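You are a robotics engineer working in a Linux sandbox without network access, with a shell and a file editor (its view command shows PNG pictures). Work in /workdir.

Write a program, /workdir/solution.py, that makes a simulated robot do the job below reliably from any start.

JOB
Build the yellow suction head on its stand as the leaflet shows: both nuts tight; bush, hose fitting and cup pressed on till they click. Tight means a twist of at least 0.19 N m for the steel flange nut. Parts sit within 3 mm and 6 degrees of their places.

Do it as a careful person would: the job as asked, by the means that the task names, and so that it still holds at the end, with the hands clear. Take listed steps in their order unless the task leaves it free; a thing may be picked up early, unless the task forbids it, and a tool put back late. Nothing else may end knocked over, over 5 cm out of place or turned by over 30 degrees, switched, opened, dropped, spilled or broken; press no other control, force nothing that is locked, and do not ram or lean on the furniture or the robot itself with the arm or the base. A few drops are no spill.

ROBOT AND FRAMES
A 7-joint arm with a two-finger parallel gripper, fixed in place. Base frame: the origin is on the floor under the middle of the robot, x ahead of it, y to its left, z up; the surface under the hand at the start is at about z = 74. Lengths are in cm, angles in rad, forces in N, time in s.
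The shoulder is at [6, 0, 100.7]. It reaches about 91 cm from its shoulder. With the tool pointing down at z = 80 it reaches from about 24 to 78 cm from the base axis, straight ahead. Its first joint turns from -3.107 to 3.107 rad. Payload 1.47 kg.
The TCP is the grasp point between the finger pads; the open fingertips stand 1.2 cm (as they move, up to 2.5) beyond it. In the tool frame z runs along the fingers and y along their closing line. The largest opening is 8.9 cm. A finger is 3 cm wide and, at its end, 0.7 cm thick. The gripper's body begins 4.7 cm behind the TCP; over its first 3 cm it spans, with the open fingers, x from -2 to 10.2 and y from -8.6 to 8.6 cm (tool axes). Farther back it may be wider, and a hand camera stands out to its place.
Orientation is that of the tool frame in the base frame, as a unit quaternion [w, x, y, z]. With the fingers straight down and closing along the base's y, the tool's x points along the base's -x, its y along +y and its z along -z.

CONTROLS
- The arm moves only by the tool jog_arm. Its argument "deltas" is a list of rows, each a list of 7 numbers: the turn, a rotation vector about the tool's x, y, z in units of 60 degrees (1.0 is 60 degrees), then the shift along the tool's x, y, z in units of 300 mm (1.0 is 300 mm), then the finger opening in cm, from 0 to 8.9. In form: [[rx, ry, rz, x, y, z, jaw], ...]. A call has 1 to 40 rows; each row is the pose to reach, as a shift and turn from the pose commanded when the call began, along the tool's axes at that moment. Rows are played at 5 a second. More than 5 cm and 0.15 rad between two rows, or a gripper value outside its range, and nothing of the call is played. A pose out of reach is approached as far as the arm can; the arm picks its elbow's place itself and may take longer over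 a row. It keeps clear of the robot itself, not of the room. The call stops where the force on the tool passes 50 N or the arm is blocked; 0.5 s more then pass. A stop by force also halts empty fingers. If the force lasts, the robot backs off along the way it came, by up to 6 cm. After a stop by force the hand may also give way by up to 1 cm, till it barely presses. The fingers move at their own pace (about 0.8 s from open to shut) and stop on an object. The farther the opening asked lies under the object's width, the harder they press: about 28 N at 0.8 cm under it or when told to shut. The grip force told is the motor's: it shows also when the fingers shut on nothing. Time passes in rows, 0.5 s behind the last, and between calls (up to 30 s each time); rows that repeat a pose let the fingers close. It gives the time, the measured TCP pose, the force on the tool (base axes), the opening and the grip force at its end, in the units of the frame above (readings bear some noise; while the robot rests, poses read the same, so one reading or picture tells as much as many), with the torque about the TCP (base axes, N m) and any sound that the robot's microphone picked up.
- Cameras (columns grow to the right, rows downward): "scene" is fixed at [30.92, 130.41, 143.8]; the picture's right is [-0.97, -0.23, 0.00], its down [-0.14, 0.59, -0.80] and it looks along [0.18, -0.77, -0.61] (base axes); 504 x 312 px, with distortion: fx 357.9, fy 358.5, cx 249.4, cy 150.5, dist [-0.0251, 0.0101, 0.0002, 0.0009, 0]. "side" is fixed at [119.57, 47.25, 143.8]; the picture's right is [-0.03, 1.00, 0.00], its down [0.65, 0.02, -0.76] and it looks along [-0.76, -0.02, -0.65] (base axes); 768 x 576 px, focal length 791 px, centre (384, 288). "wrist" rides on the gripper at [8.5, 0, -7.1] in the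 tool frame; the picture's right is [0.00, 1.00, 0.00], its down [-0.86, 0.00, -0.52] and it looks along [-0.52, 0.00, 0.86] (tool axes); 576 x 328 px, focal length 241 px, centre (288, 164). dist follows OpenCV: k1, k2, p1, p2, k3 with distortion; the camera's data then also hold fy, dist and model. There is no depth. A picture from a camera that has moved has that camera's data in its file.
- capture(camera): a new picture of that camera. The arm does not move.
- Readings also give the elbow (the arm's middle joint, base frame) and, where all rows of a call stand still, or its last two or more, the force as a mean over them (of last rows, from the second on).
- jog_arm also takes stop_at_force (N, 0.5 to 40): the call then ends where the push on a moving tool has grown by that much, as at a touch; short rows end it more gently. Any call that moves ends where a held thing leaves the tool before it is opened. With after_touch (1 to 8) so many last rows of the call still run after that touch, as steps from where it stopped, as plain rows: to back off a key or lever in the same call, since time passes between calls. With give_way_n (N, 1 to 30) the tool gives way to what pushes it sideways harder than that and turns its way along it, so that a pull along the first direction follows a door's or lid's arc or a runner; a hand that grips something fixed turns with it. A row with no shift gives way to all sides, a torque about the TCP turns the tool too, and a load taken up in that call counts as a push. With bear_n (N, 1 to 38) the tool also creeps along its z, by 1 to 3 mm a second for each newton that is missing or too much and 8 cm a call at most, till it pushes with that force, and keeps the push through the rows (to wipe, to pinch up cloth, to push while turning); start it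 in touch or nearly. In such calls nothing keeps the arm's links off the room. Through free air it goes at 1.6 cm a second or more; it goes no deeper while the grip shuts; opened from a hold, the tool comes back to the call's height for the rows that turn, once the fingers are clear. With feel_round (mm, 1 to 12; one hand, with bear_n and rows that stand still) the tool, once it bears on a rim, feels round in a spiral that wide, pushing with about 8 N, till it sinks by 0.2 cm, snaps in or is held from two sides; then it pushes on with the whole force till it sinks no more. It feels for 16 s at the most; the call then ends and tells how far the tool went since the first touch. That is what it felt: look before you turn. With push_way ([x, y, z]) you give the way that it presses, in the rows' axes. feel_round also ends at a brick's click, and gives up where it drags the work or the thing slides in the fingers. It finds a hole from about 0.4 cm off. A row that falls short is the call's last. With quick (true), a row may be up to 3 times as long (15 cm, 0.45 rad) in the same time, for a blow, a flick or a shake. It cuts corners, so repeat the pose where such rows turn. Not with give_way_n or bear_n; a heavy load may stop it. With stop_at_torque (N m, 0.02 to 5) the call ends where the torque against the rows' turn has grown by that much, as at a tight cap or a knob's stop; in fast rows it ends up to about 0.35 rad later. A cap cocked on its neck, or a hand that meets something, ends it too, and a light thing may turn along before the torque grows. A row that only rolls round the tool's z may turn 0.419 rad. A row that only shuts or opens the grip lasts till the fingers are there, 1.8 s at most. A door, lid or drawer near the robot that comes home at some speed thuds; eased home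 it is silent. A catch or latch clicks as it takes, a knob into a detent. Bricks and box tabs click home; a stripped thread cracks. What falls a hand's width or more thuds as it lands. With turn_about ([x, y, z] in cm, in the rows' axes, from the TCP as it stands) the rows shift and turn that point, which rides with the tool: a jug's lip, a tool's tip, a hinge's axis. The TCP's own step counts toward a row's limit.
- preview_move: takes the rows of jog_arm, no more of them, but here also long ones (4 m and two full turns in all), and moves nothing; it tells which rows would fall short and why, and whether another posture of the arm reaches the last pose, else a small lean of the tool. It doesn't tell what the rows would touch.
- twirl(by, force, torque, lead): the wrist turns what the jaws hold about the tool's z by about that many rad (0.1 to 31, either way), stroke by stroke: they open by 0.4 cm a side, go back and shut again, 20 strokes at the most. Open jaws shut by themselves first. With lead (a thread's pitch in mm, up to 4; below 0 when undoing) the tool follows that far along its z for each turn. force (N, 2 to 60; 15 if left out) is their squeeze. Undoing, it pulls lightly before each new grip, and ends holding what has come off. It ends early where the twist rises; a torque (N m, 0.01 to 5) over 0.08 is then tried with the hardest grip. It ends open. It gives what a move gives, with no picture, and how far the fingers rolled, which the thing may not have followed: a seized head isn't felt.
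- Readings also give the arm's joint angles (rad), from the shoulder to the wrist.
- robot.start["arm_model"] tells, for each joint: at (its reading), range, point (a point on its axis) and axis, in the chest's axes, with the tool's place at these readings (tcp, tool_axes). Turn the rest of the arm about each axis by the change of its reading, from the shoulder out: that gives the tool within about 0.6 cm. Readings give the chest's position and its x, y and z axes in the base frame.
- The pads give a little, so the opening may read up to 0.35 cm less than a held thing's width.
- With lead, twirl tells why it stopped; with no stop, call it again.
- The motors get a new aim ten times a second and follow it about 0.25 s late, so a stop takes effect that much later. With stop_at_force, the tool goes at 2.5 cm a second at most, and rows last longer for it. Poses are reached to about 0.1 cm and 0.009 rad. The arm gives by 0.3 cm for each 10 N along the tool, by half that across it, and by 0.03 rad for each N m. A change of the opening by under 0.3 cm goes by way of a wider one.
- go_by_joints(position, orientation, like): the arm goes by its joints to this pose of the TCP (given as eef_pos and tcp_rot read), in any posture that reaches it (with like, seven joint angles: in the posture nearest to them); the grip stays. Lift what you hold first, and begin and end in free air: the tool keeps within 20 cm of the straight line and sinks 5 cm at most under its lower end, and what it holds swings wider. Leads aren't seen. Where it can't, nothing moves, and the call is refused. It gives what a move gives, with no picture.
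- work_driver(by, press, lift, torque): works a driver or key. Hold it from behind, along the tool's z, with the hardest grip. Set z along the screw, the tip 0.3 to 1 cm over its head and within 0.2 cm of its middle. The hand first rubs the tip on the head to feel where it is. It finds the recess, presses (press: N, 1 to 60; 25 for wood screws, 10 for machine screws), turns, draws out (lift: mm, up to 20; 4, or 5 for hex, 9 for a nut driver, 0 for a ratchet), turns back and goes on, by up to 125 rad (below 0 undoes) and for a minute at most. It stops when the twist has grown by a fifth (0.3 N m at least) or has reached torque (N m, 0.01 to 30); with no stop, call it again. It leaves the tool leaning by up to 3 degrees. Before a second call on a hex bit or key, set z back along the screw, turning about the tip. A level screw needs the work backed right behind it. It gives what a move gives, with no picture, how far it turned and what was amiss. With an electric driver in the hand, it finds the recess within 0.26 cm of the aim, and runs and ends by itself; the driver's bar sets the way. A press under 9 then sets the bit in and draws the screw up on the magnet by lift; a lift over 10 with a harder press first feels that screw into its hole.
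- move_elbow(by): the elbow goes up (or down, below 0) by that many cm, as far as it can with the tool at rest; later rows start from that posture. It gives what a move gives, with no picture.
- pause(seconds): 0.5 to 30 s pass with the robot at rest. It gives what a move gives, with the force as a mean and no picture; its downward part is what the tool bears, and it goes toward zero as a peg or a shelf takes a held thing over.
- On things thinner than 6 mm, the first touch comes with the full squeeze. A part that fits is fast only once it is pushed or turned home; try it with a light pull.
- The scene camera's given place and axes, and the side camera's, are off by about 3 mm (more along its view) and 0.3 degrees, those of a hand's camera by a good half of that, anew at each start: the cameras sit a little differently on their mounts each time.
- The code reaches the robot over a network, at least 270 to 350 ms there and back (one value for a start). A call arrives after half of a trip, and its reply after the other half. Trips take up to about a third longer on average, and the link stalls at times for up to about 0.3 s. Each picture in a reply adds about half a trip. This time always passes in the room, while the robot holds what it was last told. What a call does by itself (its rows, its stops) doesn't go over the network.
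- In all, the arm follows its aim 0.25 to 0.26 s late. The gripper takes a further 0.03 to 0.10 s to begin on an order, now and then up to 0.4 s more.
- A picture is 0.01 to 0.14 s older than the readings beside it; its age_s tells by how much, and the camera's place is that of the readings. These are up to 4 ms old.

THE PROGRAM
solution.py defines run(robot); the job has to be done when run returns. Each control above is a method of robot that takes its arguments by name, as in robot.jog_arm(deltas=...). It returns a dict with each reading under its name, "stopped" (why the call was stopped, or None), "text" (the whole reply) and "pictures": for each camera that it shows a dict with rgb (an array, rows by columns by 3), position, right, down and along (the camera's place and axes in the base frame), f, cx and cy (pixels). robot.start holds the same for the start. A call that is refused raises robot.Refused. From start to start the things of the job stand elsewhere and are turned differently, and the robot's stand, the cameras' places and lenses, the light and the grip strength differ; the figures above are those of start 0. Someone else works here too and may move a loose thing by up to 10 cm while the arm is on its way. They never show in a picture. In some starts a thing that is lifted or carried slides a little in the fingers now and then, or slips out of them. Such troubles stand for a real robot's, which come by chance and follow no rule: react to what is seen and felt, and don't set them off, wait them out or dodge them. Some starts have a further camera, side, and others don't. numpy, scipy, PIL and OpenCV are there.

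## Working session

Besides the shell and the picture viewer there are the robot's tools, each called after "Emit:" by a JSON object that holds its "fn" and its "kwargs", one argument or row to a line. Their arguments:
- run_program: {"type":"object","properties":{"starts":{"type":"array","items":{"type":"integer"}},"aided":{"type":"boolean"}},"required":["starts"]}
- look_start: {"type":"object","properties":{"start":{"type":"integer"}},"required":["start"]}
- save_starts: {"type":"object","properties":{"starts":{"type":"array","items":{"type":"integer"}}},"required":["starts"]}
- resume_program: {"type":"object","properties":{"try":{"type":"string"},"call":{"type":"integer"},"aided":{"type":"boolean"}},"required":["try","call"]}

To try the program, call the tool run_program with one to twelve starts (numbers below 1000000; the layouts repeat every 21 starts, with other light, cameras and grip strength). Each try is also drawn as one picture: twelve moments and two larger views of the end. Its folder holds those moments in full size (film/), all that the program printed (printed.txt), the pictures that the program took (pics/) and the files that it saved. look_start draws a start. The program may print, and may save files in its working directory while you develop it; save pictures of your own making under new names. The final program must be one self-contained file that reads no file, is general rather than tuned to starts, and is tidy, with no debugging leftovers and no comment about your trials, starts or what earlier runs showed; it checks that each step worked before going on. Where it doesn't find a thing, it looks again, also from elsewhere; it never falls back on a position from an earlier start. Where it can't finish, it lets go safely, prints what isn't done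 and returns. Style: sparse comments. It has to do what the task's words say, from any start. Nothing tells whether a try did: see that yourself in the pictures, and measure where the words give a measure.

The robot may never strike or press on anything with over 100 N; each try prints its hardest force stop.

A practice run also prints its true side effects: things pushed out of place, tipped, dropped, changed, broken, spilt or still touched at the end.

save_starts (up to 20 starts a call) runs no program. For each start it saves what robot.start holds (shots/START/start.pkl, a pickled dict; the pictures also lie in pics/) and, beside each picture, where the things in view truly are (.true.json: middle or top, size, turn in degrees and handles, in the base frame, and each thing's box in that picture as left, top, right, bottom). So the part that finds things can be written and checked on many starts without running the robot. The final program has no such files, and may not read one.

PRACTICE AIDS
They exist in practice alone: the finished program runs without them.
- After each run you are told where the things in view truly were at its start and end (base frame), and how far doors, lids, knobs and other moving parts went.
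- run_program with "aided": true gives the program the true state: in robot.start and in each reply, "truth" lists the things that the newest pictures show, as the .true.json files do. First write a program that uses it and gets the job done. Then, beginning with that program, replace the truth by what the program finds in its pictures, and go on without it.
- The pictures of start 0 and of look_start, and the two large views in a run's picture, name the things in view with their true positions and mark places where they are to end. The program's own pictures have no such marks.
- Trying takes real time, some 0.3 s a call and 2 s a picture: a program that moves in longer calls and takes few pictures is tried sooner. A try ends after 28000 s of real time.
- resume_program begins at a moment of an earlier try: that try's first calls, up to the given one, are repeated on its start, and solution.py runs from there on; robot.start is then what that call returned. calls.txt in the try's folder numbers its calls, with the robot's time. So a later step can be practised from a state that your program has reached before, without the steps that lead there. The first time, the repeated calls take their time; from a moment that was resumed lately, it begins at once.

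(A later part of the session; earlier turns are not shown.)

```bash
cd /workdir && cat src/c_find.py
```

```text
def stepped(bore, *steps):
    z = -sum(height for _, height in steps) / 2
    section = [(bore, z)]
    for radius, height in steps:
        section += [(radius, z), (radius, z + height)]
        z += height
    return section + [(bore, z)]


class Kind:
    """A part: its shape, the tilts at which it rests, and the stretch of its axis that is gripped.

    same: the turns about its axis that leave it the same. across: those at which it can be gripped.
    """

    def __init__(self, name, shape, width, grip, rests=(0,), colour="grey", same=range(0, 360, 15),
                 across=(0,)):
        self.name, self.shape, self.width, self.grip, self.colour = name, shape, width, grip, colour
        self.rests, self.same, self.across = np.radians(rests), np.radians(same), np.radians(across)
        self.flat = isinstance(shape, Plate)


# The stand's frame: origin on the board under the flange's middle, x the way the head points.
STUDS = ((0.0, -2.5), (0.0, 2.5))
FITTING_HOLE, BUSH_HOLE = (6.8, 0.0), (11.5, 0.0)
TABLE, BASE_TOP, FLANGE_TOP, DISC_TOP, ARM_TOP, STUD_TOP = -0.8, 1.2, 5.0, 5.8, 6.8, 7.8
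HOLDERS = ((18.8, 1.8, 1.2, 2.2), (24.8, 1.8, 1.1, 1.2))

DISC = Kind("flange disc", Plate([(0, 0, 3.39)], 0.78, [(*xy, 0.32) for xy in STUDS], 0.15),
            6.8, (-0.8, 0), same=(0, 180), across=range(0, 360, 15))
ARM = Kind("suction arm", Plate([(0, 0, 3.7), (*BUSH_HOLE, 1.6)], 0.95, [(*xy, 0.32) for xy in STUDS]
                                + [(*FITTING_HOLE, 0.41), (*BUSH_HOLE, 0.71)]),
           7.4, (-1.0, 0), same=(0,), across=(0, -8, 8, 172, 180, 188))
NUT = Kind("flange nut", Turned(stepped(0.3, (0.75, 0.5), (1.17, 0.9))),
           2.35, (-0.2, 0.7), (0, 52, 90, 180))
FITTING = Kind("hose fitting", Turned(stepped(0, (0.39, 0.9), (0.8, 1.6), (0.69, 0.4))[:-1]
                                      + [(0.3, 1.45), (0.3, 0.3), (0, 0.3)]),
               1.6, (-0.55, 1.05), (0, 90, 180), "blue")
BUSH = Kind("guide bush", Turned(stepped(0.42, (0.68, 0.9), (1.1, 1.1))),
            2.25, (-0.1, 1.0), (0, 65, 90, 180), "brass")
STEM = Kind("cup stem", Hexed(stepped(0, (0.39, 2.1), (0.78, 1.4), (0.28, 0.75))),
            1.72, (0, 1.4), (0, 79, 90))
CUP = Kind("suction cup", Turned([(0.3, -1.1), (0.78, -1.1), (0.78, -0.2), (1.08, 0.05), (0.7, 0.3),
                                  (1.24, 1.08), (0.3, 0.2)]), 2.5, (0.4, 1.4), (0, 78, 180))

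BASE = Plate(oblong(-4.97, 13.97, -4.77, 4.77, 0.1), 1.1)
BOARD = Plate(oblong(-16.2, 27.8, -12.2, 7.8, 1.4), 0.7, spacing=0.8)
FLANGE = Turned(stepped(0, (3.57, 0.9)), 0.15)
STUD = Turned(stepped(0, (0.3, 2.8)))
STAND = ([(BASE, (0, 0, 1.15)), (FLANGE, (0, 0, 4.5)), (BOARD, (0, 0, -0.05))]
         + [(STUD, (*xy, 6.4)) for xy in STUDS]
         + [(Turned(stepped(0.45, (r, h))), (x, y, h / 2)) for x, y, r, h in HOLDERS])
WORK_AREA = (-19.0, 34.0, -13.4, 22.0)


def block(x0, x1, y0, y1, top, foot=-9.0):
    return [(x0 + x1) / 2, (y0 + y1) / 2, (x1 - x0) / 2, (y1 - y0) / 2, 0, foot, top]


def post(x, y, radius, top, foot=-9.0):
    return [x, y, 0, 0, radius, foot, top]


SURFACES = [block(-80, 90, -13.6, 90, TABLE), block(-16.2, 27.8, -12.2, 7.8, 0),
            block(29.3, 75, -12.2, 7.8, 0), block(-5, 14, -4.8, 4.8, BASE_TOP),
            post(0, 0, 3.6, FLANGE_TOP, 4.0)]
RAILS = [block(-13.4, -11, 1.6, 2.4, 0.8), block(-14.2, -10.2, -8.4, -7.6, 0.8)]
LEAFLET = [block(-60, -18, -11.5 + 0.575 * (top - 0.6), 11, top) for top in np.arange(0, 23, 2.0)]
NEIGHBOURS = [block(-14, 14, 19.3, 70, 6.6), block(-30, 40, 36, 90, 14), block(13, 23, 18.4, 30, 0.9),
              block(31, 37.5, -12, 7, 1.6), block(37.5, 75, -12, 7, 5)]
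OBSTACLES = ([post(0, 0, 2.5, 4.0)] + [post(*xy, 0.3, STUD_TOP, 4.0) for xy in STUDS]
             + [post(*holder) for holder in HOLDERS] + RAILS + LEAFLET + NEIGHBOURS)


def distances(solids, points):
    """From each point to each solid; below zero inside."""
    x, y, half_x, half_y, radius, foot, top = np.array(solids, np.float32).T
    points = np.asarray(points, np.float32)
    dx, dy = abs(points[..., :1] - x) - half_x, abs(points[..., 1:2] - y) - half_y
    flat = np.sqrt(np.maximum(dx, 0) ** 2 + np.maximum(dy, 0) ** 2)
    flat += np.minimum(np.maximum(dx, dy), 0) - radius
    tall = np.maximum(foot - points[..., 2:], points[..., 2:] - top)
    outside = np.sqrt(np.maximum(flat, 0) ** 2 + np.maximum(tall, 0) ** 2)
    return outside + np.minimum(np.maximum(flat, tall), 0)


def distance_to(solids, points):
    return distances(solids, points).min(-1)


class Part:
    """Where a thing is, and how well the pictures bear that out."""

    def __init__(self, kind, axes, origin, merit=0.0):
        self.kind, self.axes, self.origin, self.merit = kind, axes, np.array(origin, float), merit
        self.shape, self.axis = kind.shape, axes[:, 2]
        self.tilt = between(self.axis, UP)
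        self.body = self.shape, self.axes, self.origin


class Bench:
    """The stand's frame and all that stands around it."""

    def __init__(self, yaw, origin):
        self.yaw, self.axes, self.origin = yaw, yawed(yaw), np.array(origin, float)
        self.parts = []

    def world(self, *local):
        return self.origin + self.axes @ local

    def local(self, points):
        return (points - self.origin) @ self.axes

    def shifted(self, x):
        return Bench(self.yaw + x[3], self.origin + x[:3])

    def bodies(self):
        return [(shape, self.axes, self.world(*at)) for shape, at in STAND]

    def posts_of(self, part):
        at, axes = self.local(part.origin), self.axes.T @ part.axes
        if part.kind is DISC:
            return [post(*at[:2], 3.4, at[2], at[2] - 0.8)]
        if part.kind is ARM:
            return [post(*(at + axes[:, 0] * 11.5 * s)[:2], 3.7 - 2.1 * s, at[2], at[2] - 1.0)
                    for s in np.linspace(0, 1, 9)]
        shape = part.shape
        low, high = at[2] - shape.drop(part.axis), at[2] + shape.drop(-part.axis)
        return [post(*(at + axes[:, 2] * z)[:2], shape.radius, high, low)
                for z in (0.6 * shape.low, 0.6 * shape.high)]

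    def surfaces(self):
        return SURFACES + [p for part in self.parts if part.kind.flat for p in self.posts_of(part)]

    def solids(self, but=()):
        return SURFACES + OBSTACLES + [p for part in self.parts if part not in but
                                       for p in self.posts_of(part)]

    def gap_under(self, part):
        skin = self.local(part.shape.skin @ part.axes.T + part.origin)
        return float(distance_to(self.surfaces() + RAILS, skin).min())

    def plausible(self, part):
        """Near 1 for a part that rests on something, less for one that floats or is sunk in."""
        at = self.local(part.origin)
        if part.kind in (STEM, FITTING) and any(apart(at, holder) < 0.5 for holder in HOLDERS):
            return 1.0
        off = max(abs(self.gap_under(part)) - 0.15, 0)
        return (1 if part.tilt < 0.25 else 0.93) / (1 + (off / 0.4) ** 2)

    def grounded(self, part):
        """The part at the height of what it rests on, if that is about where it shows."""
        gap = self.gap_under(part)
        return Part(part.kind, part.axes, part.origin - (abs(gap) < 0.22) * gap * UP, part.merit)

    def near(self, point, within=2.0):
        return [part for part in self.parts if np.linalg.norm(part.origin - point) < within]

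    def in_sight(self, eye, point, but=()):
        ray = point + np.arange(1.5, 16, 0.7)[:, None] * unit(eye - point)
        solids = [s for s in self.solids(but) if s[4] != 0.3]
        return distance_to(solids, self.local(ray)).min() > 0.45

    def seeing(self, views, point, but=(), most=6):
        around = point + np.array([[0.6, 0.6, 0], [-0.6, 0.6, 0], [0.6, -0.6, 0], [-0.6, -0.6, 0]])
        good = [v for v in views if v.shows(around).all() and self.in_sight(v.eye, point, but)]
        return sorted(good, key=lambda v: np.linalg.norm(v.eye - point))[:most]


def plan_grid(x0, x1, y0, y1, z, step):
    x, y = np.meshgrid(np.arange(x0, x1, step), np.arange(y0, y1, step))
    return np.dstack([x, y, np.full(x.shape, z)])


def level_bodies(bodies, x):
    """The bodies, shifted by x[:3] and turned by x[3] about the first one's origin."""
    spin, pivot = yawed(x[3]), bodies[0][2]
    return [(shape, spin @ axes, pivot + x[:3] + spin @ (origin - pivot))
            for shape, axes, origin in bodies]


def find_stand(view, board_z):
    """Looks for the stand's dark base with the round flange on it."""
    step = 0.25
    grid = plan_grid(view.eye[0] - 50, view.eye[0] + 50, view.eye[1] - 50, view.eye[1] + 50,
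                     board_z + 1, step)
    grey = np.log(view.read(view.rgb, view.project(grid)).mean(2) + 25)
    grey = np.where(view.shows(grid), grey, np.median(grey[view.shows(grid)])).astype(np.float32)
    patch = plan_grid(-13, 13.1, -13, 13.1, 0, step)
    guesses = []
    for yaw in np.radians(np.arange(0, 180, 4)):
        x, y = abs(patch @ yawed(yaw)).transpose(2, 0, 1)[:2]
        inner = (x < 9.5) & (y < 4.8)
        outer = (x < 11) & (y < 6.3) & ~inner
        inner &= (x > 8) | (y > 3.3)
        contrast = cv2.filter2D(grey, -1, (outer / outer.sum() - inner / inner.sum()).astype(np.float32))
        for _ in range(3):
            _, best, _, cell = cv2.minMaxLoc(contrast)
            guesses.append((best, yaw, grid[cell[1], cell[0]]))
            cv2.circle(contrast, cell, 25, 0, -1)
    tried, found = [], []
    for _, yaw, middle in sorted(guesses, key=lambda g: -g[0]):
        if len(tried) < 6 and all(apart(middle, other) > 5 for other in tried):
            tried.append(middle)
            for way in (yaw, yaw + np.pi):
                guess = Bench(way, middle - yawed(way) @ [4.5, 0, 1])
                bench = guess.shifted(refine([view], lambda x: guess.shifted(x).bodies()[:3], np.zeros(4),
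                                             [1, 1, 0.5, 0.05], (6, 4, 3, 2, 1.5)))
                stand, board = support([view], bench.bodies()[:2]), support([view], bench.bodies()[2:3])
                found.append((min(stand, board + 0.1), bench))
    merit, bench = max(found, key=lambda f: f[0])
    return bench if merit > 0.33 and view.shows(bench.world(4.5, 0, 1)) else None


def calibrate(views, bench, mount):
    """Fits the stand, the flat parts and the camera's mount to all pictures at once."""
    groups = [bench.bodies()] + [[part.body] for part in bench.parts]

    def build(x):
        return [body for k, group in enumerate(groups) for body in level_bodies(group, x[4 * k:])]

    spread = [0.4, 0.4, 0.4, 0.02] * len(groups) + [0.2, 0.2, 0.4, 0.004, 0.004, 0.004]
    reaches = (3, 2, 1.5, 1.5) if bench.parts else (6, 5, 4, 3, 3, 2, 1.5)
    x = refine(views, build, np.r_[np.zeros(4 * len(groups)), mount], spread, reaches, True)
    fitted = bench.shifted(x)
    fitted.parts = [Part(part.kind, *body[1:], part.merit)
                    for part, body in zip(bench.parts, build(x)[len(STAND):])]
    return fitted, x[-6:]


def fit_plate(views, part, reaches=(4, 3, 2, 1.5, 1.5), rise=0.1, lean=0.004):
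    def build(x):
        return [(part.shape, part.axes @ turn(x[3:]), part.origin + x[:3])]

    body = build(refine(views, build, np.zeros(6), [0.5, 0.5, rise, lean, lean, 0.15], reaches))[0]
    return Part(part.kind, *body[1:], support(views, [body]))


def sweep(view, body, shifts, blur=1.2):
    """The edge support of a body at each of many shifts, and its outline's length."""
    if not hasattr(view, "soft"):
        view.soft = cv2.GaussianBlur(view.edges, (0, 0), blur)
    _, pixels, normals, lengths = view.trace(*body)
    moved = view.project(body[2] + shifts) - view.project(body[2])
    values = view.read(view.soft, pixels + moved[:, None]).reshape(len(shifts), -1)
    return values @ (doubled(normals) * lengths[:, None]).ravel(), lengths.sum()


def find_plate(views, bench, kind):
    """Searches the work area for the disc or the arm, lying flat."""
    step, found, plate = 0.25, [], kind.shape
    heights = (1.8, 1.0, 0.2) if kind is ARM else (0.8, 0.0, 1.8)
    yaws = np.radians(np.arange(0, 360, 3)) if kind is ARM else [0.0]
    for height in heights:
        grid = plan_grid(WORK_AREA[0], WORK_AREA[1], WORK_AREA[2], WORK_AREA[3], height, step)
        points = grid @ bench.axes.T + bench.origin
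        shown = np.array([v.shows(points) for v in views])
        plans = sum(v.read(v.rgb, v.project(points)) * s[..., None] for v, s in zip(views, shown))
        plan = cv2.GaussianBlur((plans / np.maximum(shown.sum(0), 1)[..., None]).astype(np.float32), (0, 0), 0.8)
        gx, gy = (cv2.Scharr(plan, -1, *d, scale=1 / 32) for d in ((1, 0), (0, 1)))
        xx, yy, xy = (gx ** 2).mean(2), (gy ** 2).mean(2), (gx * gy).mean(2)
        edges = np.dstack([xx - yy, 2 * xy]) / (xx + yy + 5.0 ** 2)[..., None]
        guesses = []
        for yaw in yaws:
            cells = np.round(plate.rim @ yawed(yaw).T / step).astype(int)
            half = abs(cells).max()
            mask = np.zeros((2 * half + 1, 2 * half + 1, 2), np.float32)
            mask[cells[:, 1] + half, cells[:, 0] + half] = -doubled((plate.along @ yawed(yaw).T)[:, :2])
            score = sum(cv2.filter2D(edges[..., k], -1, mask[..., k], borderType=0) for k in (0, 1))
            score[np.hypot(grid[..., 0], grid[..., 1]) < 6] = 0
            _, best, _, cell = cv2.minMaxLoc(score)
            guesses.append((best, yaw, points[cell[1], cell[0]]))
        _, yaw, at = max(guesses, key=lambda g: g[0])
        near = bench.seeing(views, at, bench.parts)
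        if not near:
            continue
        part = fit_plate(near, Part(kind, yawed(bench.yaw + yaw), at), rise=0.3)
        if part.merit < 0.55:
            leans = [turn(lean * way) for way in np.eye(3)[:2] for lean in (-0.2, -0.1, 0.1, 0.2)]
            part = max([part] + [fit_plate(near, Part(kind, part.axes @ lean, part.origin), rise=0.4, lean=0.05)
                                 for lean in leans], key=lambda p: p.merit)
        if kind is DISC:
            turns = [Part(DISC, part.axes @ yawed(a), part.origin) for a in np.radians(np.arange(0, 180, 3))]
            part = fit_plate(near, max(turns, key=lambda p: support(near, [p.body])), (2, 1.5, 1.5))
        found.append(part)
    best = max(found, key=lambda p: p.merit, default=None)
    return best if best and best.merit > 0.4 else None


def colours_at(views, part):
    """The shares of brass, blue and dark pixels on a part."""
    low, high = min(part.kind.grip[0], 0), part.shape.high if part.kind is FITTING else part.kind.grip[1]
    high = min(high, part.shape.high)
    cloud = np.vstack([ring(0.6 * part.shape.radius, z, 0.3)[0] for z in np.linspace(low, high, 5)])
    pixels = []
    for view in views:
        at = view.project(cloud @ part.axes.T + part.origin)
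        pixels.append(view.read(view.rgb, at)[view.read(view.free, at) > 0] / view.white)
    red, _, blue = np.vstack(pixels + [np.ones((1, 3))]).T
    return (np.mean((blue < 0.33 * red) & (red > 0.25)), np.mean(blue > 1.5 * red + 0.08),
            np.mean(np.maximum(red, blue) < 0.33))


def rate(views, part):
    """How well the pictures bear a small part out."""
    brass, blue, dark = colours_at(views, part)
    fits = {"brass": brass > 0.25, "blue": blue > 0.04 or (dark > 0.5 and part.tilt > 1),
            "grey": brass < 0.3 and blue < 0.08}[part.kind.colour]
    length = np.mean([v.trace(*part.body)[3].sum() * np.linalg.norm(v.eye - part.origin) / v.f
                      for v in views])
    return support(views, [part.body]) * (length / 15) ** 0.3 * (1 if fits else 0.4)


def fit_part(views, part, reaches=(3, 2, 1.5, 1.5), rise=0.15, lean=0.1):
    def build(x):
        return [(part.shape, part.axes @ turn(x[3:]), part.origin + x[:3])]

    spin = 0.1 if part.kind is STEM else 0.001
    body = build(refine(views, build, np.zeros(6), [0.3, 0.3, rise, lean, lean, spin], reaches))[0]
    fitted = Part(part.kind, *body[1:])
    fitted.merit = rate(views, fitted)
    return fitted


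def at_rest(part):
    """The part at the resting tilt that it is nearest to, if it is near one."""
    rest = min(part.kind.rests, key=lambda tilt: abs(tilt - part.tilt))
    if abs(rest - part.tilt) > (0.04 if part.kind.flat else 0.15 if np.sin(rest) < 0.1 else 0.07):
        return part
    level = turn(unit(swing(UP, part.axis)) * (rest - part.tilt))
    return Part(part.kind, level @ part.axes, part.origin, part.merit)


def fit_again(views, part):
    if part.kind.flat:
        return at_rest(fit_plate(views, part, (3, 2, 1.5, 1.5), lean=0.03))
    part = at_rest(fit_part(views, part))
    return at_rest(fit_part(views, part, (2, 1.5), lean=0.005))


def fit_held(view, part, tool):
    """Follows a part that may have slid or swung between the pads.

    A small part's shift along the line of sight doesn't show. What shows is taken for a slide
    downward if it is much, and for a level shift if it is little.
    """
    kind, closing = part.kind, tool[:, 1]
    pivot = part.origin + np.mean(kind.grip) * part.axis
    across = unit(np.cross(closing, pivot - view.eye))
    sight = np.cross(closing, across)

    def build(x, spin):
        lean = turn(closing * x[2] + np.cross(closing, part.axis) * x[3])
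        origin = pivot + lean @ (part.origin - pivot) + x[0] * across + x[1] * sight
        return [(part.shape, lean @ part.axes @ yawed(spin + x[4]), origin)]

    spread = [0.1, 0.15, 0.05, 0.01, 0.02] if kind.flat else [0.1, 1e-3, 0.05, 0.05 if kind is CUP else 1e-3, 1e-3]
    tips = np.array([0, -1, 1, -2, 2]) * (0.06 if kind.flat else 0.15)
    fits = [(refine([view], lambda x: build(x, spin), [far, 0, tip, 0, 0], spread, (5, 3, 2, 1.5, 1.5)), spin)
            for far in (0, -0.25, 0.25, -0.55, 0.55) for tip in tips for spin in part.shape.spins[::2]]
    x, spin = max(fits, key=lambda f: support([view], build(*f)) - abs(f[0]) @ [0.1, 0.1, 0.3, 0, 0])
    merit = support([view], build(x, spin))
    if not kind.flat:
        x[1] = x[0] * sight[2] * across[2] / (across[2] ** 2 + 0.05 if abs(x[0]) > 0.14 else -sight[2] ** 2 - 0.05)
    return Part(kind, *build(x, 0)[0][1:], merit)


def follow(views, bench):
    """The stand is loose and may have been nudged."""
    def build(x):
        return bench.shifted(x).bodies()[:2]

    fits = [refine(views, build, [x, y, 0, 0], [0.15, 0.15, 0.002, 0.02], (4, 3, 2, 1.5, 1.5))
            for x in (0, -0.35, 0.35) for y in (0, -0.35, 0.35)]
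    best = max(fits, key=lambda x: support(views, build(x)) - 0.05 * np.linalg.norm(x))
    return best * (np.linalg.norm(best * [1, 1, 0, 8]) > 0.12)


def recognise(views, bench, spot, kinds, span=1.2):
    """The best pose of each kind of part resting near a spot, best first."""
    at, surfaces = bench.local(spot), bench.surfaces()
    blocking = surfaces + OBSTACLES
    feet = np.vstack([plan_grid(at[0] - span, at[0] + span, at[1] - span, at[1] + span, top, 0.15)
                      .reshape(-1, 3) for top in sorted({round(s[6], 2) for s in surfaces})])
    feet = feet[(distance_to(surfaces, feet - 0.1 * UP) < 0.2) & (distance_to(blocking, feet + 0.6 * UP) > 0.3)]
    shifts = feet @ bench.axes.T + bench.origin - spot
    found = []
    for kind in kinds:
        guesses = [(9.0, Part(kind, yawed(spin), bench.world(x, y, h - kind.grip[0])))
                   for x, y, _, h in HOLDERS for spin in kind.shape.spins[::2]
                   if kind in (STEM, FITTING) and apart(at, (x, y)) < 2 * span]
        for tilt in kind.rests if len(feet) else ():
            scores = []
            yaws = np.radians(np.arange(0, 360, 8 if kind is STEM else 15))
            for yaw in yaws if np.sin(tilt) > 0.1 else kind.shape.spins:
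                axes = tilted(yaw, tilt)
                origin = spot + shifts.mean(0) + kind.shape.drop(axes[:, 2]) * UP
                sums = [sweep(v, (kind.shape, axes, origin), shifts - shifts.mean(0)) for v in views]
                score = sum(s for s, _ in sums) / sum(n for _, n in sums)
                scores.append((score.max(), Part(kind, axes, origin + shifts[score.argmax()] - shifts.mean(0))))
            guesses += sorted(scores, key=lambda g: -g[0])[:2]
        guesses = [g for _, g in sorted(guesses, key=lambda g: -g[0])[:4]]
        if guesses:
            fitted = [fit_part(views, g, (4, 3, 2, 1.5, 1.5)) for g in guesses]
            for part in fitted:
                part.merit *= bench.plausible(part)
            found.append(max(fitted, key=lambda p: p.merit))
    return sorted(found, key=lambda p: -p.merit)


def likely_spots(views, bench, most=36):
    """Places where the pictures agree on edges that run all ways."""
    step, maps, grids = 0.25, [], []
    for height in (0.0, 0.8, 1.8, ARM_TOP + 0.7):
        grid = plan_grid(*WORK_AREA[:2], WORK_AREA[2] - 0.5, WORK_AREA[3], height, step)
        points = grid @ bench.axes.T + bench.origin
        total, count = 0, 0
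        for view in views:
            if not hasattr(view, "corners"):
                size = np.linalg.norm(view.edges, axis=2)
                blur = [cv2.GaussianBlur(x, (0, 0), 6) for x in (size ** 2, view.edges * size[..., None])]
                view.corners = blur[0] - np.linalg.norm(blur[1], axis=2)
            weight = view.shows(points) / np.linalg.norm(points - view.eye, axis=2) ** 4
            total = total + weight * np.sqrt(np.maximum(view.read(view.corners, view.project(points)), 0))
            count = count + weight
        borne = height < FLANGE_TOP or distance_to(bench.surfaces(), grid) < 1.0
        maps.append(borne * total / (count + 3e-7))
        grids.append(points)
    score, level = np.max(maps, axis=0).astype(np.float32), np.argmax(maps, axis=0)
    spots = []
    while len(spots) < most:
        _, best, _, cell = cv2.minMaxLoc(score)
        if best < 0.16:
            break
        spots.append(grids[level[cell[1], cell[0]]][cell[1], cell[0]])
        cv2.circle(score, cell, 8, 0, -1)
    return spots


def possible_parts(views, bench, kinds):
    """All that might be a small part, the likeliest first."""
    options = []
    for spot in likely_spots(views, bench):
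        near = bench.seeing(views, spot + 0.5 * UP, most=4)
        if len(near) >= 2:
            options += recognise(near, bench, spot, kinds)
    return sorted((p for p in options if p.merit > 0.17), key=lambda p: -p.merit)


def choose_parts(options, wanted, known):
    """One place for each wanted kind, as far as the options go."""
    wanted, chosen = list(wanted), []
    for part in options:
        if part.kind in wanted and all(np.linalg.norm(part.origin - other.origin) > 1.9
                                       for other in chosen + known):
            wanted.remove(part.kind)
            chosen.append(part)
    return chosen
```

```bash
cd /workdir && cat src/d_hand.py src/e_plan.py; cat dev/trace.py dev/vis.py dev/lg.sh
```

```text
OPEN = 8.9
BODY_BOXES = [((-2.1, 2.8), (-5, 5), (-8, -4.5)), ((-3.7, 3.7), (-5, 5), (-15, -8)),
              ((-5.7, -3.2), (-3.5, 3.5), (-11.6, -7.8)), ((7.4, 10.9), (-1.4, 1.4), (-9.7, -6.3)),
              ((3.5, 7.5), (-0.6, 0.6), (-12.5, -9)), ((-4.5, 4.5), (-4.5, 4.5), (-28, -15))]


def skin(box, spacing):
    points = box_points(box, spacing)
    return points[np.isclose(points[..., None], box).any((1, 2))]


BODY_POINTS = np.vstack([skin(box, 2.5) for box in BODY_BOXES])


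def finger_points(opening):
    return np.vstack([skin(box, 0.8 if k % 5 < 2 else 1.6) for k, box in enumerate(finger_boxes(opening))])


class Hand:
    """Moves the tool and keeps the newest readings."""

    def __init__(self, robot):
        self.robot = robot
        model, chest = robot.start["arm_model"], np.array(robot.start["chest position"])
        frame = np.array(robot.start["chest axes"]).T
        self.zero, self.limits = np.array(model["at"]), np.array(model["range"])
        self.pivots = np.array(model["point"]) @ frame.T + chest
        self.hinges = unit(np.array(model["axis"]) @ frame.T)
        self.home = frame @ model["tcp"] + chest, frame @ np.array(model["tool_axes"]).T
        self.shoulder = self.pivots[1]
        self.offset = np.zeros(3)  # From the arm's readings to the places that the camera gives.
        self.clicks = self.pops = 0
        self.note(robot.start)
        self.jaw = min(OPEN, self.width)

    def note(self, reply):
        self.stopped, self.width = reply["stopped"] or "", reply["width"]
        self.at, self.joints = reply["eef_pos"] + self.offset, np.array(reply["joint angles"])
        self.axes = Rotation.from_quat(np.roll(reply["tcp_rot"], -1)).as_matrix()
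        self.listen(reply)

    def listen(self, reply):
        heard = str(reply.get("heard", ""))
        self.clicks += heard.count("snap") + heard.count("click")
        self.pops += heard.count("pop")

    def bearing(self, at):
        return heading(at - self.shoulder)

    def split(self, at, axes):
        """The tool's lean as a rotation vector, and its twist from straight outward."""
        lean = swing(-UP, axes[:, 2])
        return lean, wrap(heading(turn(-lean) @ axes[:, 0]) - self.bearing(at))

    def chain(self, angles):
        axes, shift, hinges, pivots = np.eye(3), np.zeros(3), [], []
        for spin, hinge, pivot in zip(turn(self.hinges * (angles - self.zero)[:, None]),
                                      self.hinges, self.pivots):
            hinges.append(axes @ hinge)
            pivots.append(axes @ pivot + shift)
            axes, shift = axes @ spin, shift + axes @ (pivot - spin @ pivot)
        return axes @ self.home[0] + shift, axes @ self.home[1], np.array(hinges), np.array(pivots)

    def posture(self, at, axes):
        """Joint angles for a pose with the elbow up, or None."""
        angles = np.array([self.bearing(at), 0.4, 0, 1.8, 0, 0.8, -self.split(at, axes)[1]])
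        for k in range(50):
            now, now_axes, hinges, pivots = self.chain(angles)
            error = np.r_[at - now, 30 * turn_of(axes @ now_axes.T)]
            if k > 10 and np.linalg.norm(error) < 0.05:
                return angles
            slopes = np.vstack([np.cross(hinges, now - pivots).T, 30 * hinges.T])
            inverse = slopes.T @ np.linalg.inv(slopes @ slopes.T + 4 * np.eye(6))
            ease = -angles * [0, 0, 0.3, 0, 0.1, 0, 0] * (k < 30)
            step = inverse @ (error - slopes @ ease) + ease
            angles = np.clip(angles + step / max(1, abs(step).max() / 0.3),
                             self.limits[:, 0] + 0.1, self.limits[:, 1] - 0.1)
        return None

    def wrist(self, at, axes):
        """Roughly where the wrist is, from the shoulder."""
        out = at - 24.7 * axes[:, 2] - self.shoulder
        return out - 7.6 * unit(out - (out @ axes[:, 2]) * axes[:, 2])

    def within(self, at, axes, near=24.0, far=63.4):
        """The nearest place at this height that the arm reaches."""
        for _ in range(30):
            wrist = self.wrist(at, axes)
            stretch = np.linalg.norm(wrist)
            if near - 0.05 < stretch < far + 0.05:
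                break
            at = at + unit(wrist * [1, 1, 0]) * (np.clip(stretch, near, far) - stretch)
        return at

    def play(self, poses, jaw=None, **options):
        self.jaw = self.jaw if jaw is None else float(np.clip(jaw, 0, OPEN))
        for first in range(0, len(poses), 40):
            origin, frame = (self.at, self.axes) if first == 0 else poses[first - 1]
            rows = [[*(turn_of(frame.T @ axes) / (np.pi / 3)).tolist(),
                     *(frame.T @ (at - origin) / 30).tolist(), self.jaw]
                    for at, axes in poses[first:first + 40]]
            self.note(self.robot.jog_arm(deltas=rows, **options))
            if self.stopped:
                break

    def line(self, start, end, step, swing=0.11):
        """Poses from start to end; the wrist takes the way round that its joint allows."""
        (lean0, twist0), (lean1, twist1) = self.split(*start), self.split(*end)
        sweep_angle = wrap(self.bearing(end[0]) - self.bearing(start[0])) + twist1 - twist0
        if between(start[1][:, 0], end[1][:, 0]) < 0.2:
            sweep_angle = wrap(sweep_angle)
        count = int(max(np.linalg.norm(end[0] - start[0]) / step,
                        (abs(sweep_angle) + np.linalg.norm(lean1 - lean0)) / swing)) + 1
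        yaw = twist0 + self.bearing(start[0])
        return [(start[0] + s * (end[0] - start[0]),
                 turn(lean0 + s * (lean1 - lean0)) @ pointing(yaw + s * sweep_angle))
                for s in np.arange(1, count + 1) / count]

    def move(self, at, axes=None, step=1.0, jaw=None, **options):
        end = np.array(at, float), self.axes if axes is None else axes
        self.play(self.line((self.at, self.axes), end, step), jaw, **options)

    def settle(self, at, axes, within=0.04, tries=4, **options):
        for _ in range(tries):
            if np.linalg.norm(at - self.at) < within and np.linalg.norm(turn_of(self.axes.T @ axes)) < 0.007:
                break
            self.move(self.at + 0.8 * (at - self.at), axes, **options)
            if self.stopped:
                break

    def raise_elbow(self):
        if abs(self.joints[2]) > 0.9:
            self.note(self.robot.move_elbow(by=10))

    def roll_to(self, angle):
        """Rolls about the tool's z till the last joint reads so."""
        by = (angle - self.joints[6]) * np.sign(self.hinges[6] @ self.home[1][:, 2])
        self.play([(self.at, self.axes @ yawed(roll))
                   for roll in np.linspace(0, by, int(abs(by) / 0.14) + 2)[1:]])

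    def grip(self, jaw, rows=3):
        self.play([(self.at, self.axes)] * rows, jaw)

    def bear(self, force, rows=5, **options):
        """Pushes straight down."""
        self.play([(self.at, self.axes)] * rows, bear_n=force, push_way=(-UP @ self.axes).tolist(),
                  **options)


class Hold:
    """How a part sits in the fingers: its axes and origin in the tool frame."""

    def __init__(self, kind, axes, origin, cost=0.0):
        self.kind, self.axes, self.origin, self.cost = kind, axes, np.array(origin, float), cost

    def pose(self, axes, origin):
        """The tool's pose that puts the part there."""
        tool = axes @ self.axes.T
        return origin - tool @ self.origin, tool

    def part(self, at, axes):
        return Part(self.kind, axes @ self.axes, at + axes @ self.origin)

    def points(self):
        return self.kind.shape.skin @ self.axes.T + self.origin


def holds_at(kind, across, pitch):
    """The ways to hold a part with the tool at this angle to it, the firmest first."""
    axes, tip, holds = pointing(across, pitch).T, fingertip(kind.width), []
    stretch = np.linspace(*kind.grip, 21)
    for x in (0, -0.3, 0.3, -0.6, 0.6, -0.9, 0.9) if abs(pitch) > 0.1 else (0, -0.6, 0.6):
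        for depth in (0.15, 0.25, 0.35, 0.5, 0.65, 0.8, 1.0):
            origin = [x, 0, tip - depth] - stretch[10] * axes[:, 2]
            touch = origin + stretch[:, None] * axes[:, 2]
            covered = np.mean((abs(touch[:, 0]) < 1.4) & (touch[:, 2] < tip - 0.05)) * np.ptp(stretch)
            if covered > 0.45:
                cost = 2 * max(0, 1.1 - covered) + 2 * max(0, 0.65 - depth) + 0.4 * abs(x) + 0.05 * depth
                holds.append(Hold(kind, axes, origin, cost))
    return sorted(holds, key=lambda hold: hold.cost)


class Planner:
    """Finds poses and ways that the arm reaches and that keep clear of everything."""

    def __init__(self, hand, bench, but=()):
        self.hand, self.bench = hand, bench
        self.solids = np.array(bench.solids(but))
        self.solids[:, 5] = -9
        self.postures = {}

    def gaps(self, points, at, axes, within=3.0):
        """For each solid nearby, the least distance of the tool's points from it."""
        cloud = self.bench.local(points @ axes.T + at)
        low, high = cloud.min(0) - within, cloud.max(0) + within
        half = self.solids[:, 2:4] + self.solids[:, 4:5]
        near = ((self.solids[:, :2] + half > low[:2]) & (self.solids[:, :2] - half < high[:2])).all(1)
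        near &= self.solids[:, 6] > low[2]
        if not near.any():
            return np.array([within])
        return distances(self.solids[near], cloud[cloud[:, 2] <= max(
            self.solids[near, 6].max() + within, cloud[:, 2].min())]).min(0)

    def effort(self, at, axes):
        """What a pose asks of the arm and the hand's body; infinite where they can't take it."""
        lean, twist = self.hand.split(at, axes)
        stretch = np.linalg.norm(self.hand.wrist(at + 1.5 * UP, axes))
        if not 24 < stretch < 63.4 or abs(twist) > 2.7 or np.linalg.norm(lean) > 1.6:
            return np.inf
        gap = self.gaps(BODY_POINTS, at, axes).min()
        if gap < 0.7:
            return np.inf
        return (0.5 * lean @ lean + 0.05 * twist ** 2 + 0.4 * max(0, 2 - gap) ** 2
                + 0.05 * max(0, stretch - 61) ** 2 + 0.02 * max(0, 30 - stretch) ** 2)

    def strain(self, at, axes):
        """The same for the arm's joints and links, which takes longer to tell."""
        key = (*np.round(at / 3), *np.round(axes.ravel(), 2))
        if key not in self.postures:
            angles, self.postures[key] = self.hand.posture(at, axes), np.inf
            if angles is not None and abs(angles[6]) < 2.85:
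                pivots = self.hand.chain(angles)[3]
                links = np.linspace(pivots[3], pivots[5], 8)
                if distance_to(self.solids, self.bench.local(links)).min() > 8.5:
                    self.postures[key] = 0.3 * angles[4] ** 2 + 1.5 * max(0, 0.3 - angles[5])
        return self.postures[key]

    def squeeze(self, fingers, at, axes):
        """How near the fingers come to things."""
        gaps = self.gaps(fingers, at, axes, 0.7)
        return np.inf if gaps.min() < 0.1 else 2.5 * np.sum(np.maximum(0.6 - gaps, 0) ** 2)

    def options(self, hold, places):
        """The places (axes, origin, extra cost) that the arm can take a part to, the easiest first."""
        rated = [(self.effort(*hold.pose(axes, origin)) + extra, (axes, origin))
                 for axes, origin, extra in places]
        return sorted((option for option in rated if option[0] < np.inf), key=lambda option: option[0])

    def best(self, hold, options, hands, bound):
        """The best of the places: its cost, the place and the fingers' opening."""
        best = bound, None, None
        for effort, place in options:
            if effort >= best[0]:
                break
            pose = hold.pose(*place)
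            for extra, opening, fingers in hands:
                cost = effort + extra + self.squeeze(fingers, *pose)
                if cost < best[0] and cost + self.strain(*pose) < best[0]:
                    best = cost + self.strain(*pose), place, opening
        return best

    def transfer(self, part, places, bound=14.0):
        """The best way to take a part and set it at one of the places, or None."""
        kind, plan = part.kind, None
        shut = finger_points(kind.width)
        hands = [(extra, kind.width + gap, np.vstack([finger_points(kind.width + gap),
                                                      shut[shut[:, 2] > 1]]))
                 for extra, gap in ((0, 1.2 if kind.flat else 1.6), (0.5, 0.8))]
        frame = part.axes if kind.flat else tilted(heading(part.axis), part.tilt)
        starts = [(frame @ yawed(spin), part.origin, 0) for spin in kind.same]
        pitches = np.radians(np.arange(-30, 31, 6) if kind.flat else np.arange(-172.5, 181, 7.5))
        for pitch in sorted(pitches, key=abs):
            for across in kind.across:
                holds = holds_at(kind, across, pitch)
                base = 0.5 * abs(pitch) + 0.3 * (pitch != 0)
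                if not holds or base + holds[0].cost >= bound:
                    continue
                takes = self.options(holds[0], starts)
                sets = self.options(holds[0], places) if takes else []
                for hold in holds if sets else ():
                    spent = base + hold.cost
                    take = self.best(hold, takes, hands, bound - spent - sets[0][0])
                    if take[1] is not None:
                        put = self.best(hold, sets, hands, bound - spent - take[0])
                        if put[1] is not None:
                            bound, plan = spent + take[0] + put[0], Plan(hold, *take[1:], *put[1:])
        return plan

    def view_pose(self, point, yaw, slant, ranges, opening):
        """A clear pose from which the camera sees a point, about so far off the vertical."""
        fingers = finger_points(opening)
        for distance in ranges:
            axes = pointing(yaw, np.radians(31 - slant))
            at = point - axes @ (LENS_AT + distance * LENS_AXES[:, 2])
            reached = self.hand.within(at, axes, 25, 62.5)
            if (apart(at, reached) < 0.3 * distance and self.effort(reached, axes) < np.inf
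                    and self.gaps(fingers, reached, axes).min() > 1.5 and self.strain(reached, axes) < 2):
                return reached, axes
        return None

    def upright(self, at, opening):
        """The best axes for the tool to point straight down at this place."""
        hold = Hold(None, np.eye(3), np.zeros(3))
        options = self.options(hold, [(pointing(yaw), at, 0) for yaw in np.radians(np.arange(0, 360, 15))])
        place = self.best(hold, options, [(0, opening, finger_points(opening))], np.inf)[1]
        if place is None:
            raise Trouble("no room for the hand")
        return place[0]

    def route(self, at, axes, opening, load=None):
        """Up, over and down, as low as keeps clear."""
        hand = self.hand
        points = np.vstack([BODY_POINTS, finger_points(hand.width)[::2], finger_points(opening)[::2]]
                           + ([load.points()] if load else []))
        for height in max(at[2], hand.at[2]) + np.arange(0, 31, 2.0):
            ends = [(hand.within(np.r_[p[:2], height], r), r) for p, r in ((hand.at, hand.axes), (at, axes))]
            over = [(hand.within(p, r), r) for p, r in hand.line(*ends, 2.2)]
            if all(self.gaps(points, *pose).min() > 1.4 for pose in ends[:1] + over):
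                break
        poses = [(hand.at, hand.axes)]
        for pose in ends[:1] + over + [(at, axes)]:
            poses += hand.line(poses[-1], pose, 3.0 if pose[0][2] >= poses[-1][0][2] - 0.1 else 2.0, 0.13)
        return poses[1:]


class Plan:
    """A hold, where the part is taken and set down, and the fingers' opening at each."""

    def __init__(self, hold, start, open_at_start, end, open_at_end):
        self.hold, self.start, self.end = hold, start, end
        self.open_at_start, self.open_at_end = open_at_start, open_at_end




import pickle,time,functools,sys
np.set_printoptions(precision=2, suppress=True, linewidth=200)
T=dict(n=0,truth=None,job=None,calls=0,t=0)
def _loc(p):
    j=T['job']; return j.bench.local(p) if j.bench else p
def _fmt(x):
    if isinstance(x,Part):
        s=f"<{x.kind.name[-4:]} {_loc(x.origin)} t{np.degrees(x.tilt):.0f} m{x.merit:.2f}"
        c=[t for t in T['truth'] or [] if t['name'].endswith(x.kind.name) and np.linalg.norm(x.origin-t['centre'])<(6 if x.kind is ARM else 3)]
        if c:
            t=min(c,key=lambda t:np.linalg.norm(x.origin-t['centre'])); o=x.origin+x.axes@([4.7,0,-.5] if x.kind is ARM else [0,0,-.4] if x.kind is DISC else [0,0,0])
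            s+=f" e{o-t['centre']} tt{t['tilt']}"
        return s+'>'
    if isinstance(x,Plan):
        at,ax=x.hold.pose(*x.start); at2,ax2=x.hold.pose(*x.end); j=T['job']; g=lambda a,r:f"lean{np.degrees(between(r[:,2],-UP)):.0f} tw{np.degrees(j.hand.split(a,r)[1]):.0f}"
        return f"<plan rho{np.degrees(between(x.hold.axes[:,2],-UP)):.0f} o{x.hold.origin} take {g(at,ax)} {x.open_at_start:.1f} put {g(at2,ax2)} {x.open_at_end:.1f} end{_loc(x.end[1])} t{np.degrees(between(x.end[0][:,2],UP)):.0f}>"
    if isinstance(x,Step): return x.kind.name
    if isinstance(x,View): return f"v{x.n}"
    if isinstance(x,(list,tuple)): return '['+' '.join(map(_fmt,x[:4]))+']'
    if isinstance(x,np.ndarray): return ''
    return '' if x is None else str(x)[:30]
def _wrap(owner,name,show=lambda a,r:_fmt(r)):
    f=owner[name] if isinstance(owner,dict) else getattr(owner,name)
    def g(*a,**k):
        t0=time.process_time(); r=f(*a,**k); print(f"  [{T['calls']} {T['t']:.0f}s] {name} {show(a,r)} cpu{time.process_time()-t0:.0f}",flush=True); return r
    if isinstance(owner,dict): owner[name]=g
    else: setattr(owner,name,g)
class Spy:
    def __init__(s,r): s.r=r; s.start=r.start; s.Refused=r.Refused
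    def __getattr__(s,name):
        def f(**k):
            r=getattr(s.r,name)(**k); T['calls']+=1; T['t']=r.get('t',T['t']); j=T['job']
            if name=='capture':
                T['truth']=r.get('truth'); T['n']+=1; h=j.hold
                pickle.dump(dict(pic=r['pictures']['wrist'],w=j.hand.width,truth=r.get('truth'),p=j.hand.at,R=j.hand.axes,mount=j.mount,hold=h and (h.kind.name,h.axes,h.origin),bench=j.bench and (j.bench.yaw,j.bench.origin)),open(f"v{T['n']:03d}.pkl",'wb'))
            elif r.get('stopped') or r.get('heard') or 'bear_n' in k or name in('twirl','move_elbow','go_by_joints') or 'short' in r['text']:
                ex=[l[:110] for l in r['text'].split('\n') if not l.startswith(('t:','eef','tcp','force','mean','torque','width','grasp','joint','elbow','chest','stops so','strokes'))]
                ex=' | '.join(ex).split('; the commanded')[0].replace('the force on the tool changed by as much as was asked','touch').replace('the tool went since the first touch','went').replace('stopped in row','row')
                print(f"    [{T['calls']}] {name[:5]} {({a:b for a,b in k.items() if a not in('deltas','push_way','by','force','torque','lead','like','position','orientation')})} at{_loc(r['eef_pos']+j.hand.offset)} F{np.array(r.get('mean force',r['force']))} w{r['width']} {ex} {r['joint angles'] if name=='move_elbow' else ''}")
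            if name=='jog_arm' and j.hold and T.get('aim') is not None:
                R_=Rotation.from_quat(np.roll(r['tcp_rot'],-1)).as_matrix(); d=j.hold.part(r['eef_pos']+j.hand.offset,R_).origin-T['aim']
                if np.hypot(*d[:2])<1 and d[2]<1.5: print(f"      . {d@j.bench.axes} n{len(k['deltas'])}")
            return r
        return f
_look=Job.look
def look(s):
    v=_look(s); v.n=T['n']; return v
Job.look=look
_init=Job.__init__
def init(s,r): T['job']=s; _init(s,r)
Job.__init__=init
_wrap(Job,'take_stock',lambda a,r:' '.join(map(_fmt,a[0].bench.parts))+f" o{a[0].bench.origin} mount{a[0].mount[:3]}")
_wrap(Job,'touch_base',lambda a,r:a[0].hand.offset)
_wrap(Job,'inspect',lambda a,r:_fmt(a[1])+' -> '+_fmt(r))
_wrap(Job,'on_seat',lambda a,r:f"v{T['n']} {_fmt(r[0] or T['fit'])} {'off'+str((r[0].origin-a[0].seat_of(a[1]))@a[0].bench.axes) if r[0] else 'NONE'} o{a[0].bench.origin} arm {_fmt(a[0].built.get(STEPS[1]))}")
_fos=Job.fit_on_seat
def fos(*a): T['fit']=_fos(*a); return T['fit']
Job.fit_on_seat=fos
class Abort(BaseException): pass
_recover=Job.recover
def recover(s):
    T['rec']=T.get('rec',0)+1
    if T['rec']>9: raise Abort()
    _recover(s)
Job.recover=recover
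_survey=Job.survey
def survey(s,*a):
    T['sur']=T.get('sur',0)+1
    if T['sur']>9: raise Abort()
    return _survey(s,*a)
Job.survey=survey
_wrap(Job,'take',lambda a,r:f"w{a[0].hand.width} o{a[0].hold.origin} q{a[0].hand.joints}")
_wrap(Planner,'transfer')
_wrap(globals(),'fit_held',lambda a,r:f"v{a[0].n} {_fmt(r)} d{(r.origin-a[1].origin)@a[2]} a{np.degrees(between(r.axis,a[1].axis)):.1f} m0 {support([a[0]],[a[1].body]):.2f}")
_rec=recognise
def recognise(views,*a,**k):
    r=_rec(views,*a,**k)
    if sys._getframe(1).f_code.co_name=='inspect': print('     rec',[(p.kind.name[-4:],round(float(p.merit),2),round(np.degrees(p.tilt))) for p in r[:3]])
    return r
import os,io
_SH={**{k.name:k for k in (NUT,FITTING,BUSH,STEM,CUP,DISC,ARM)},**{'s'+k.name:k.shape for k in (NUT,FITTING,BUSH,STEM,CUP,DISC,ARM)},**{str(i):s for i,s in enumerate(STEPS)},'Part':Part,'Bench':Bench}
class _P(pickle.Pickler):
    def persistent_id(s,o): return next((k for k,v in _SH.items() if v is o),None)
class _U(pickle.Unpickler):
    def persistent_load(s,k): return _SH[k]
_build=Job.build
def build(j,step):
    if step in j.built: return
    _P(open(f"state{STEPS.index(step)}_{T['calls']}.pkl",'wb')).dump(({k:v for k,v in j.__dict__.items() if k not in('robot','hand')},j.hand.offset,j.hand.clicks-j.hand.pops))
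    _build(j,step)
Job.build=build
RESUME=None
if RESUME:
    def _fb(j):
        d,j.hand.offset,j.hand.clicks=_U(open(RESUME,'rb')).load(); j.__dict__.update(d); j.hand.at=j.hand.at+j.hand.offset
    Job.find_bench=_fb; _ts=Job.take_stock; Job.take_stock=lambda j,v,first=False:None if first else _ts(j,v); Job.touch_base=lambda j:None
_hover=Job.hover
def hover(j,axes,origin):
    T['aim']=origin; _hover(j,axes,origin)
Job.hover=hover
_run=run
def run(robot):
    global print
    import builtins; log=open('log.txt','w'); out=builtins.print
    def print(*a,**k):
        out(*a,file=log,flush=True)
        if not str(a[0]).startswith(' ') and 'done' not in str(a[0])[-5:]: out(T['calls'],*a)
    try: _run(Spy(robot))
    except Abort: out('ABORT')
import glob,json,pickle,sys,time
for f in sorted(glob.glob('src/[a-e]_*.py')): exec(open(f).read())
exec(open('dev/crop.py').read())
np.set_printoptions(precision=3, suppress=True, linewidth=170)
U=unit([1,-1,0]); V=unit([1,1,0])
LAY={int(k):v for k,v in json.load(open('dev/layouts.json')).items()}
def load(pat,mount=np.zeros(6)):
    vs=[]
    for f in sorted(glob.glob(pat)):
        d=L(f); v=View(d['pic'],d['w'] or 8.9,mount); v.name=f; v.truth=d['truth']; vs.append(v)
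    return vs
def over(view,bodies,sc=3,c=None,half=None):
    im=cv2.resize(view.rgb[...,::-1].astype(np.uint8),None,fx=sc,fy=sc,interpolation=cv2.INTER_CUBIC)
    for b in bodies:
        _,px,_,_=view.trace(*b)
        for u,v in (px+0.5)*sc-0.5:
            if abs(u)<1e4 and abs(v)<1e4: cv2.circle(im,(int(u*16),int(v*16)),10,(0,0,255),-1,cv2.LINE_AA,4)
    if c is not None:
        u,v=(view.project(np.array(c,float))+0.5)*sc
        im=cv2.warpAffine(im,np.array([[1,0,round(half*sc-u)],[0,1,round(half*sc-v)]],float),(2*half*sc,2*half*sc))
    return im
def ortho(view,c,z,u0,u1,v0,v1,ppc=20,st=1):
    us=np.arange(u0*ppc,u1*ppc)/ppc; vs=np.arange(v1*ppc,v0*ppc,-1)/ppc
    P=np.array([c[0],c[1],z])+us[None,:,None]*U+vs[:,None,None]*V
    im=view.read(view.rgb,view.project(P))[...,::-1].astype(np.uint8).copy()
    for a in range(u0,u1,st):
        for b in range(v0,v1,st):
            cv2.circle(im,(int((a-u0)*ppc),int((v1-b)*ppc)),2 if a%5==0 and b%5==0 else 1,(255,0,0) if a%5==0 and b%5==0 else (0,0,255),-1)
    return im
NAMES={'steel flange nut':'flange nut','cup stem':'cup stem','guide bush':'guide bush','hose fitting':'hose fitting','suction cup':'suction cup'}
def calibrated(s):
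    yaw,o,m,ps=L(f'dev/cal{s}.pkl'); b=Bench(yaw,o); b.parts=[Part(k,*p) for k,p in zip((DISC,ARM),ps)]
    return load(f'runs/008_start{s}/sv*.pkl',m),b,m
KN={k.name:k for k in (NUT,FITTING,BUSH,STEM,CUP,DISC,ARM)}
def vs(run,*ns):
    out=[]
    for n in ns:
        d=L(glob.glob(f'runs/{run}*/v{n:03d}.pkl')[0]); v=View(d['pic'],d['w'] or 8.9,d['mount']); v.truth=d['truth']; v.d=d; out.append(v)
    return out,(Bench(*d['bench']) if d['bench'] else None)
def tr(v,name): return [t for t in v.truth if t['name'].endswith(name)]
def sheet(ims,cols,f='/tmp/a.png'):
    while len(ims)%cols: ims.append(ims[0]*0)
    cv2.imwrite(f,np.vstack([np.hstack(ims[i:i+cols]) for i in range(0,len(ims),cols)]))
# usage: lg.sh run from-pattern to-pattern [width]
sed -n "/$2/,/${3:-zzzz}/p" /workdir/runs/$1/log.txt | grep -v '^      \. ' | sed -E -e "s/jog_a //; s/ cpu[0-9]$//; s/stop_at_force/sf/; s/ +/ /g; s/\[ /[/g; s/[{}']//g; s/it sank and bears again, or is held from two sides/sank/; s/ o\[[0-9. ]+74[0-9. ]+\]//; s/ arm < arm.*//; s/\[v[0-9]+ v[0-9]+ (v[0-9]+)\]/\1/; s/inspect <[^>]*> ->/inspect/" | grep -v "^ rec\|rolled: 1[5-8]" | cut -c1-${4:-170}
```

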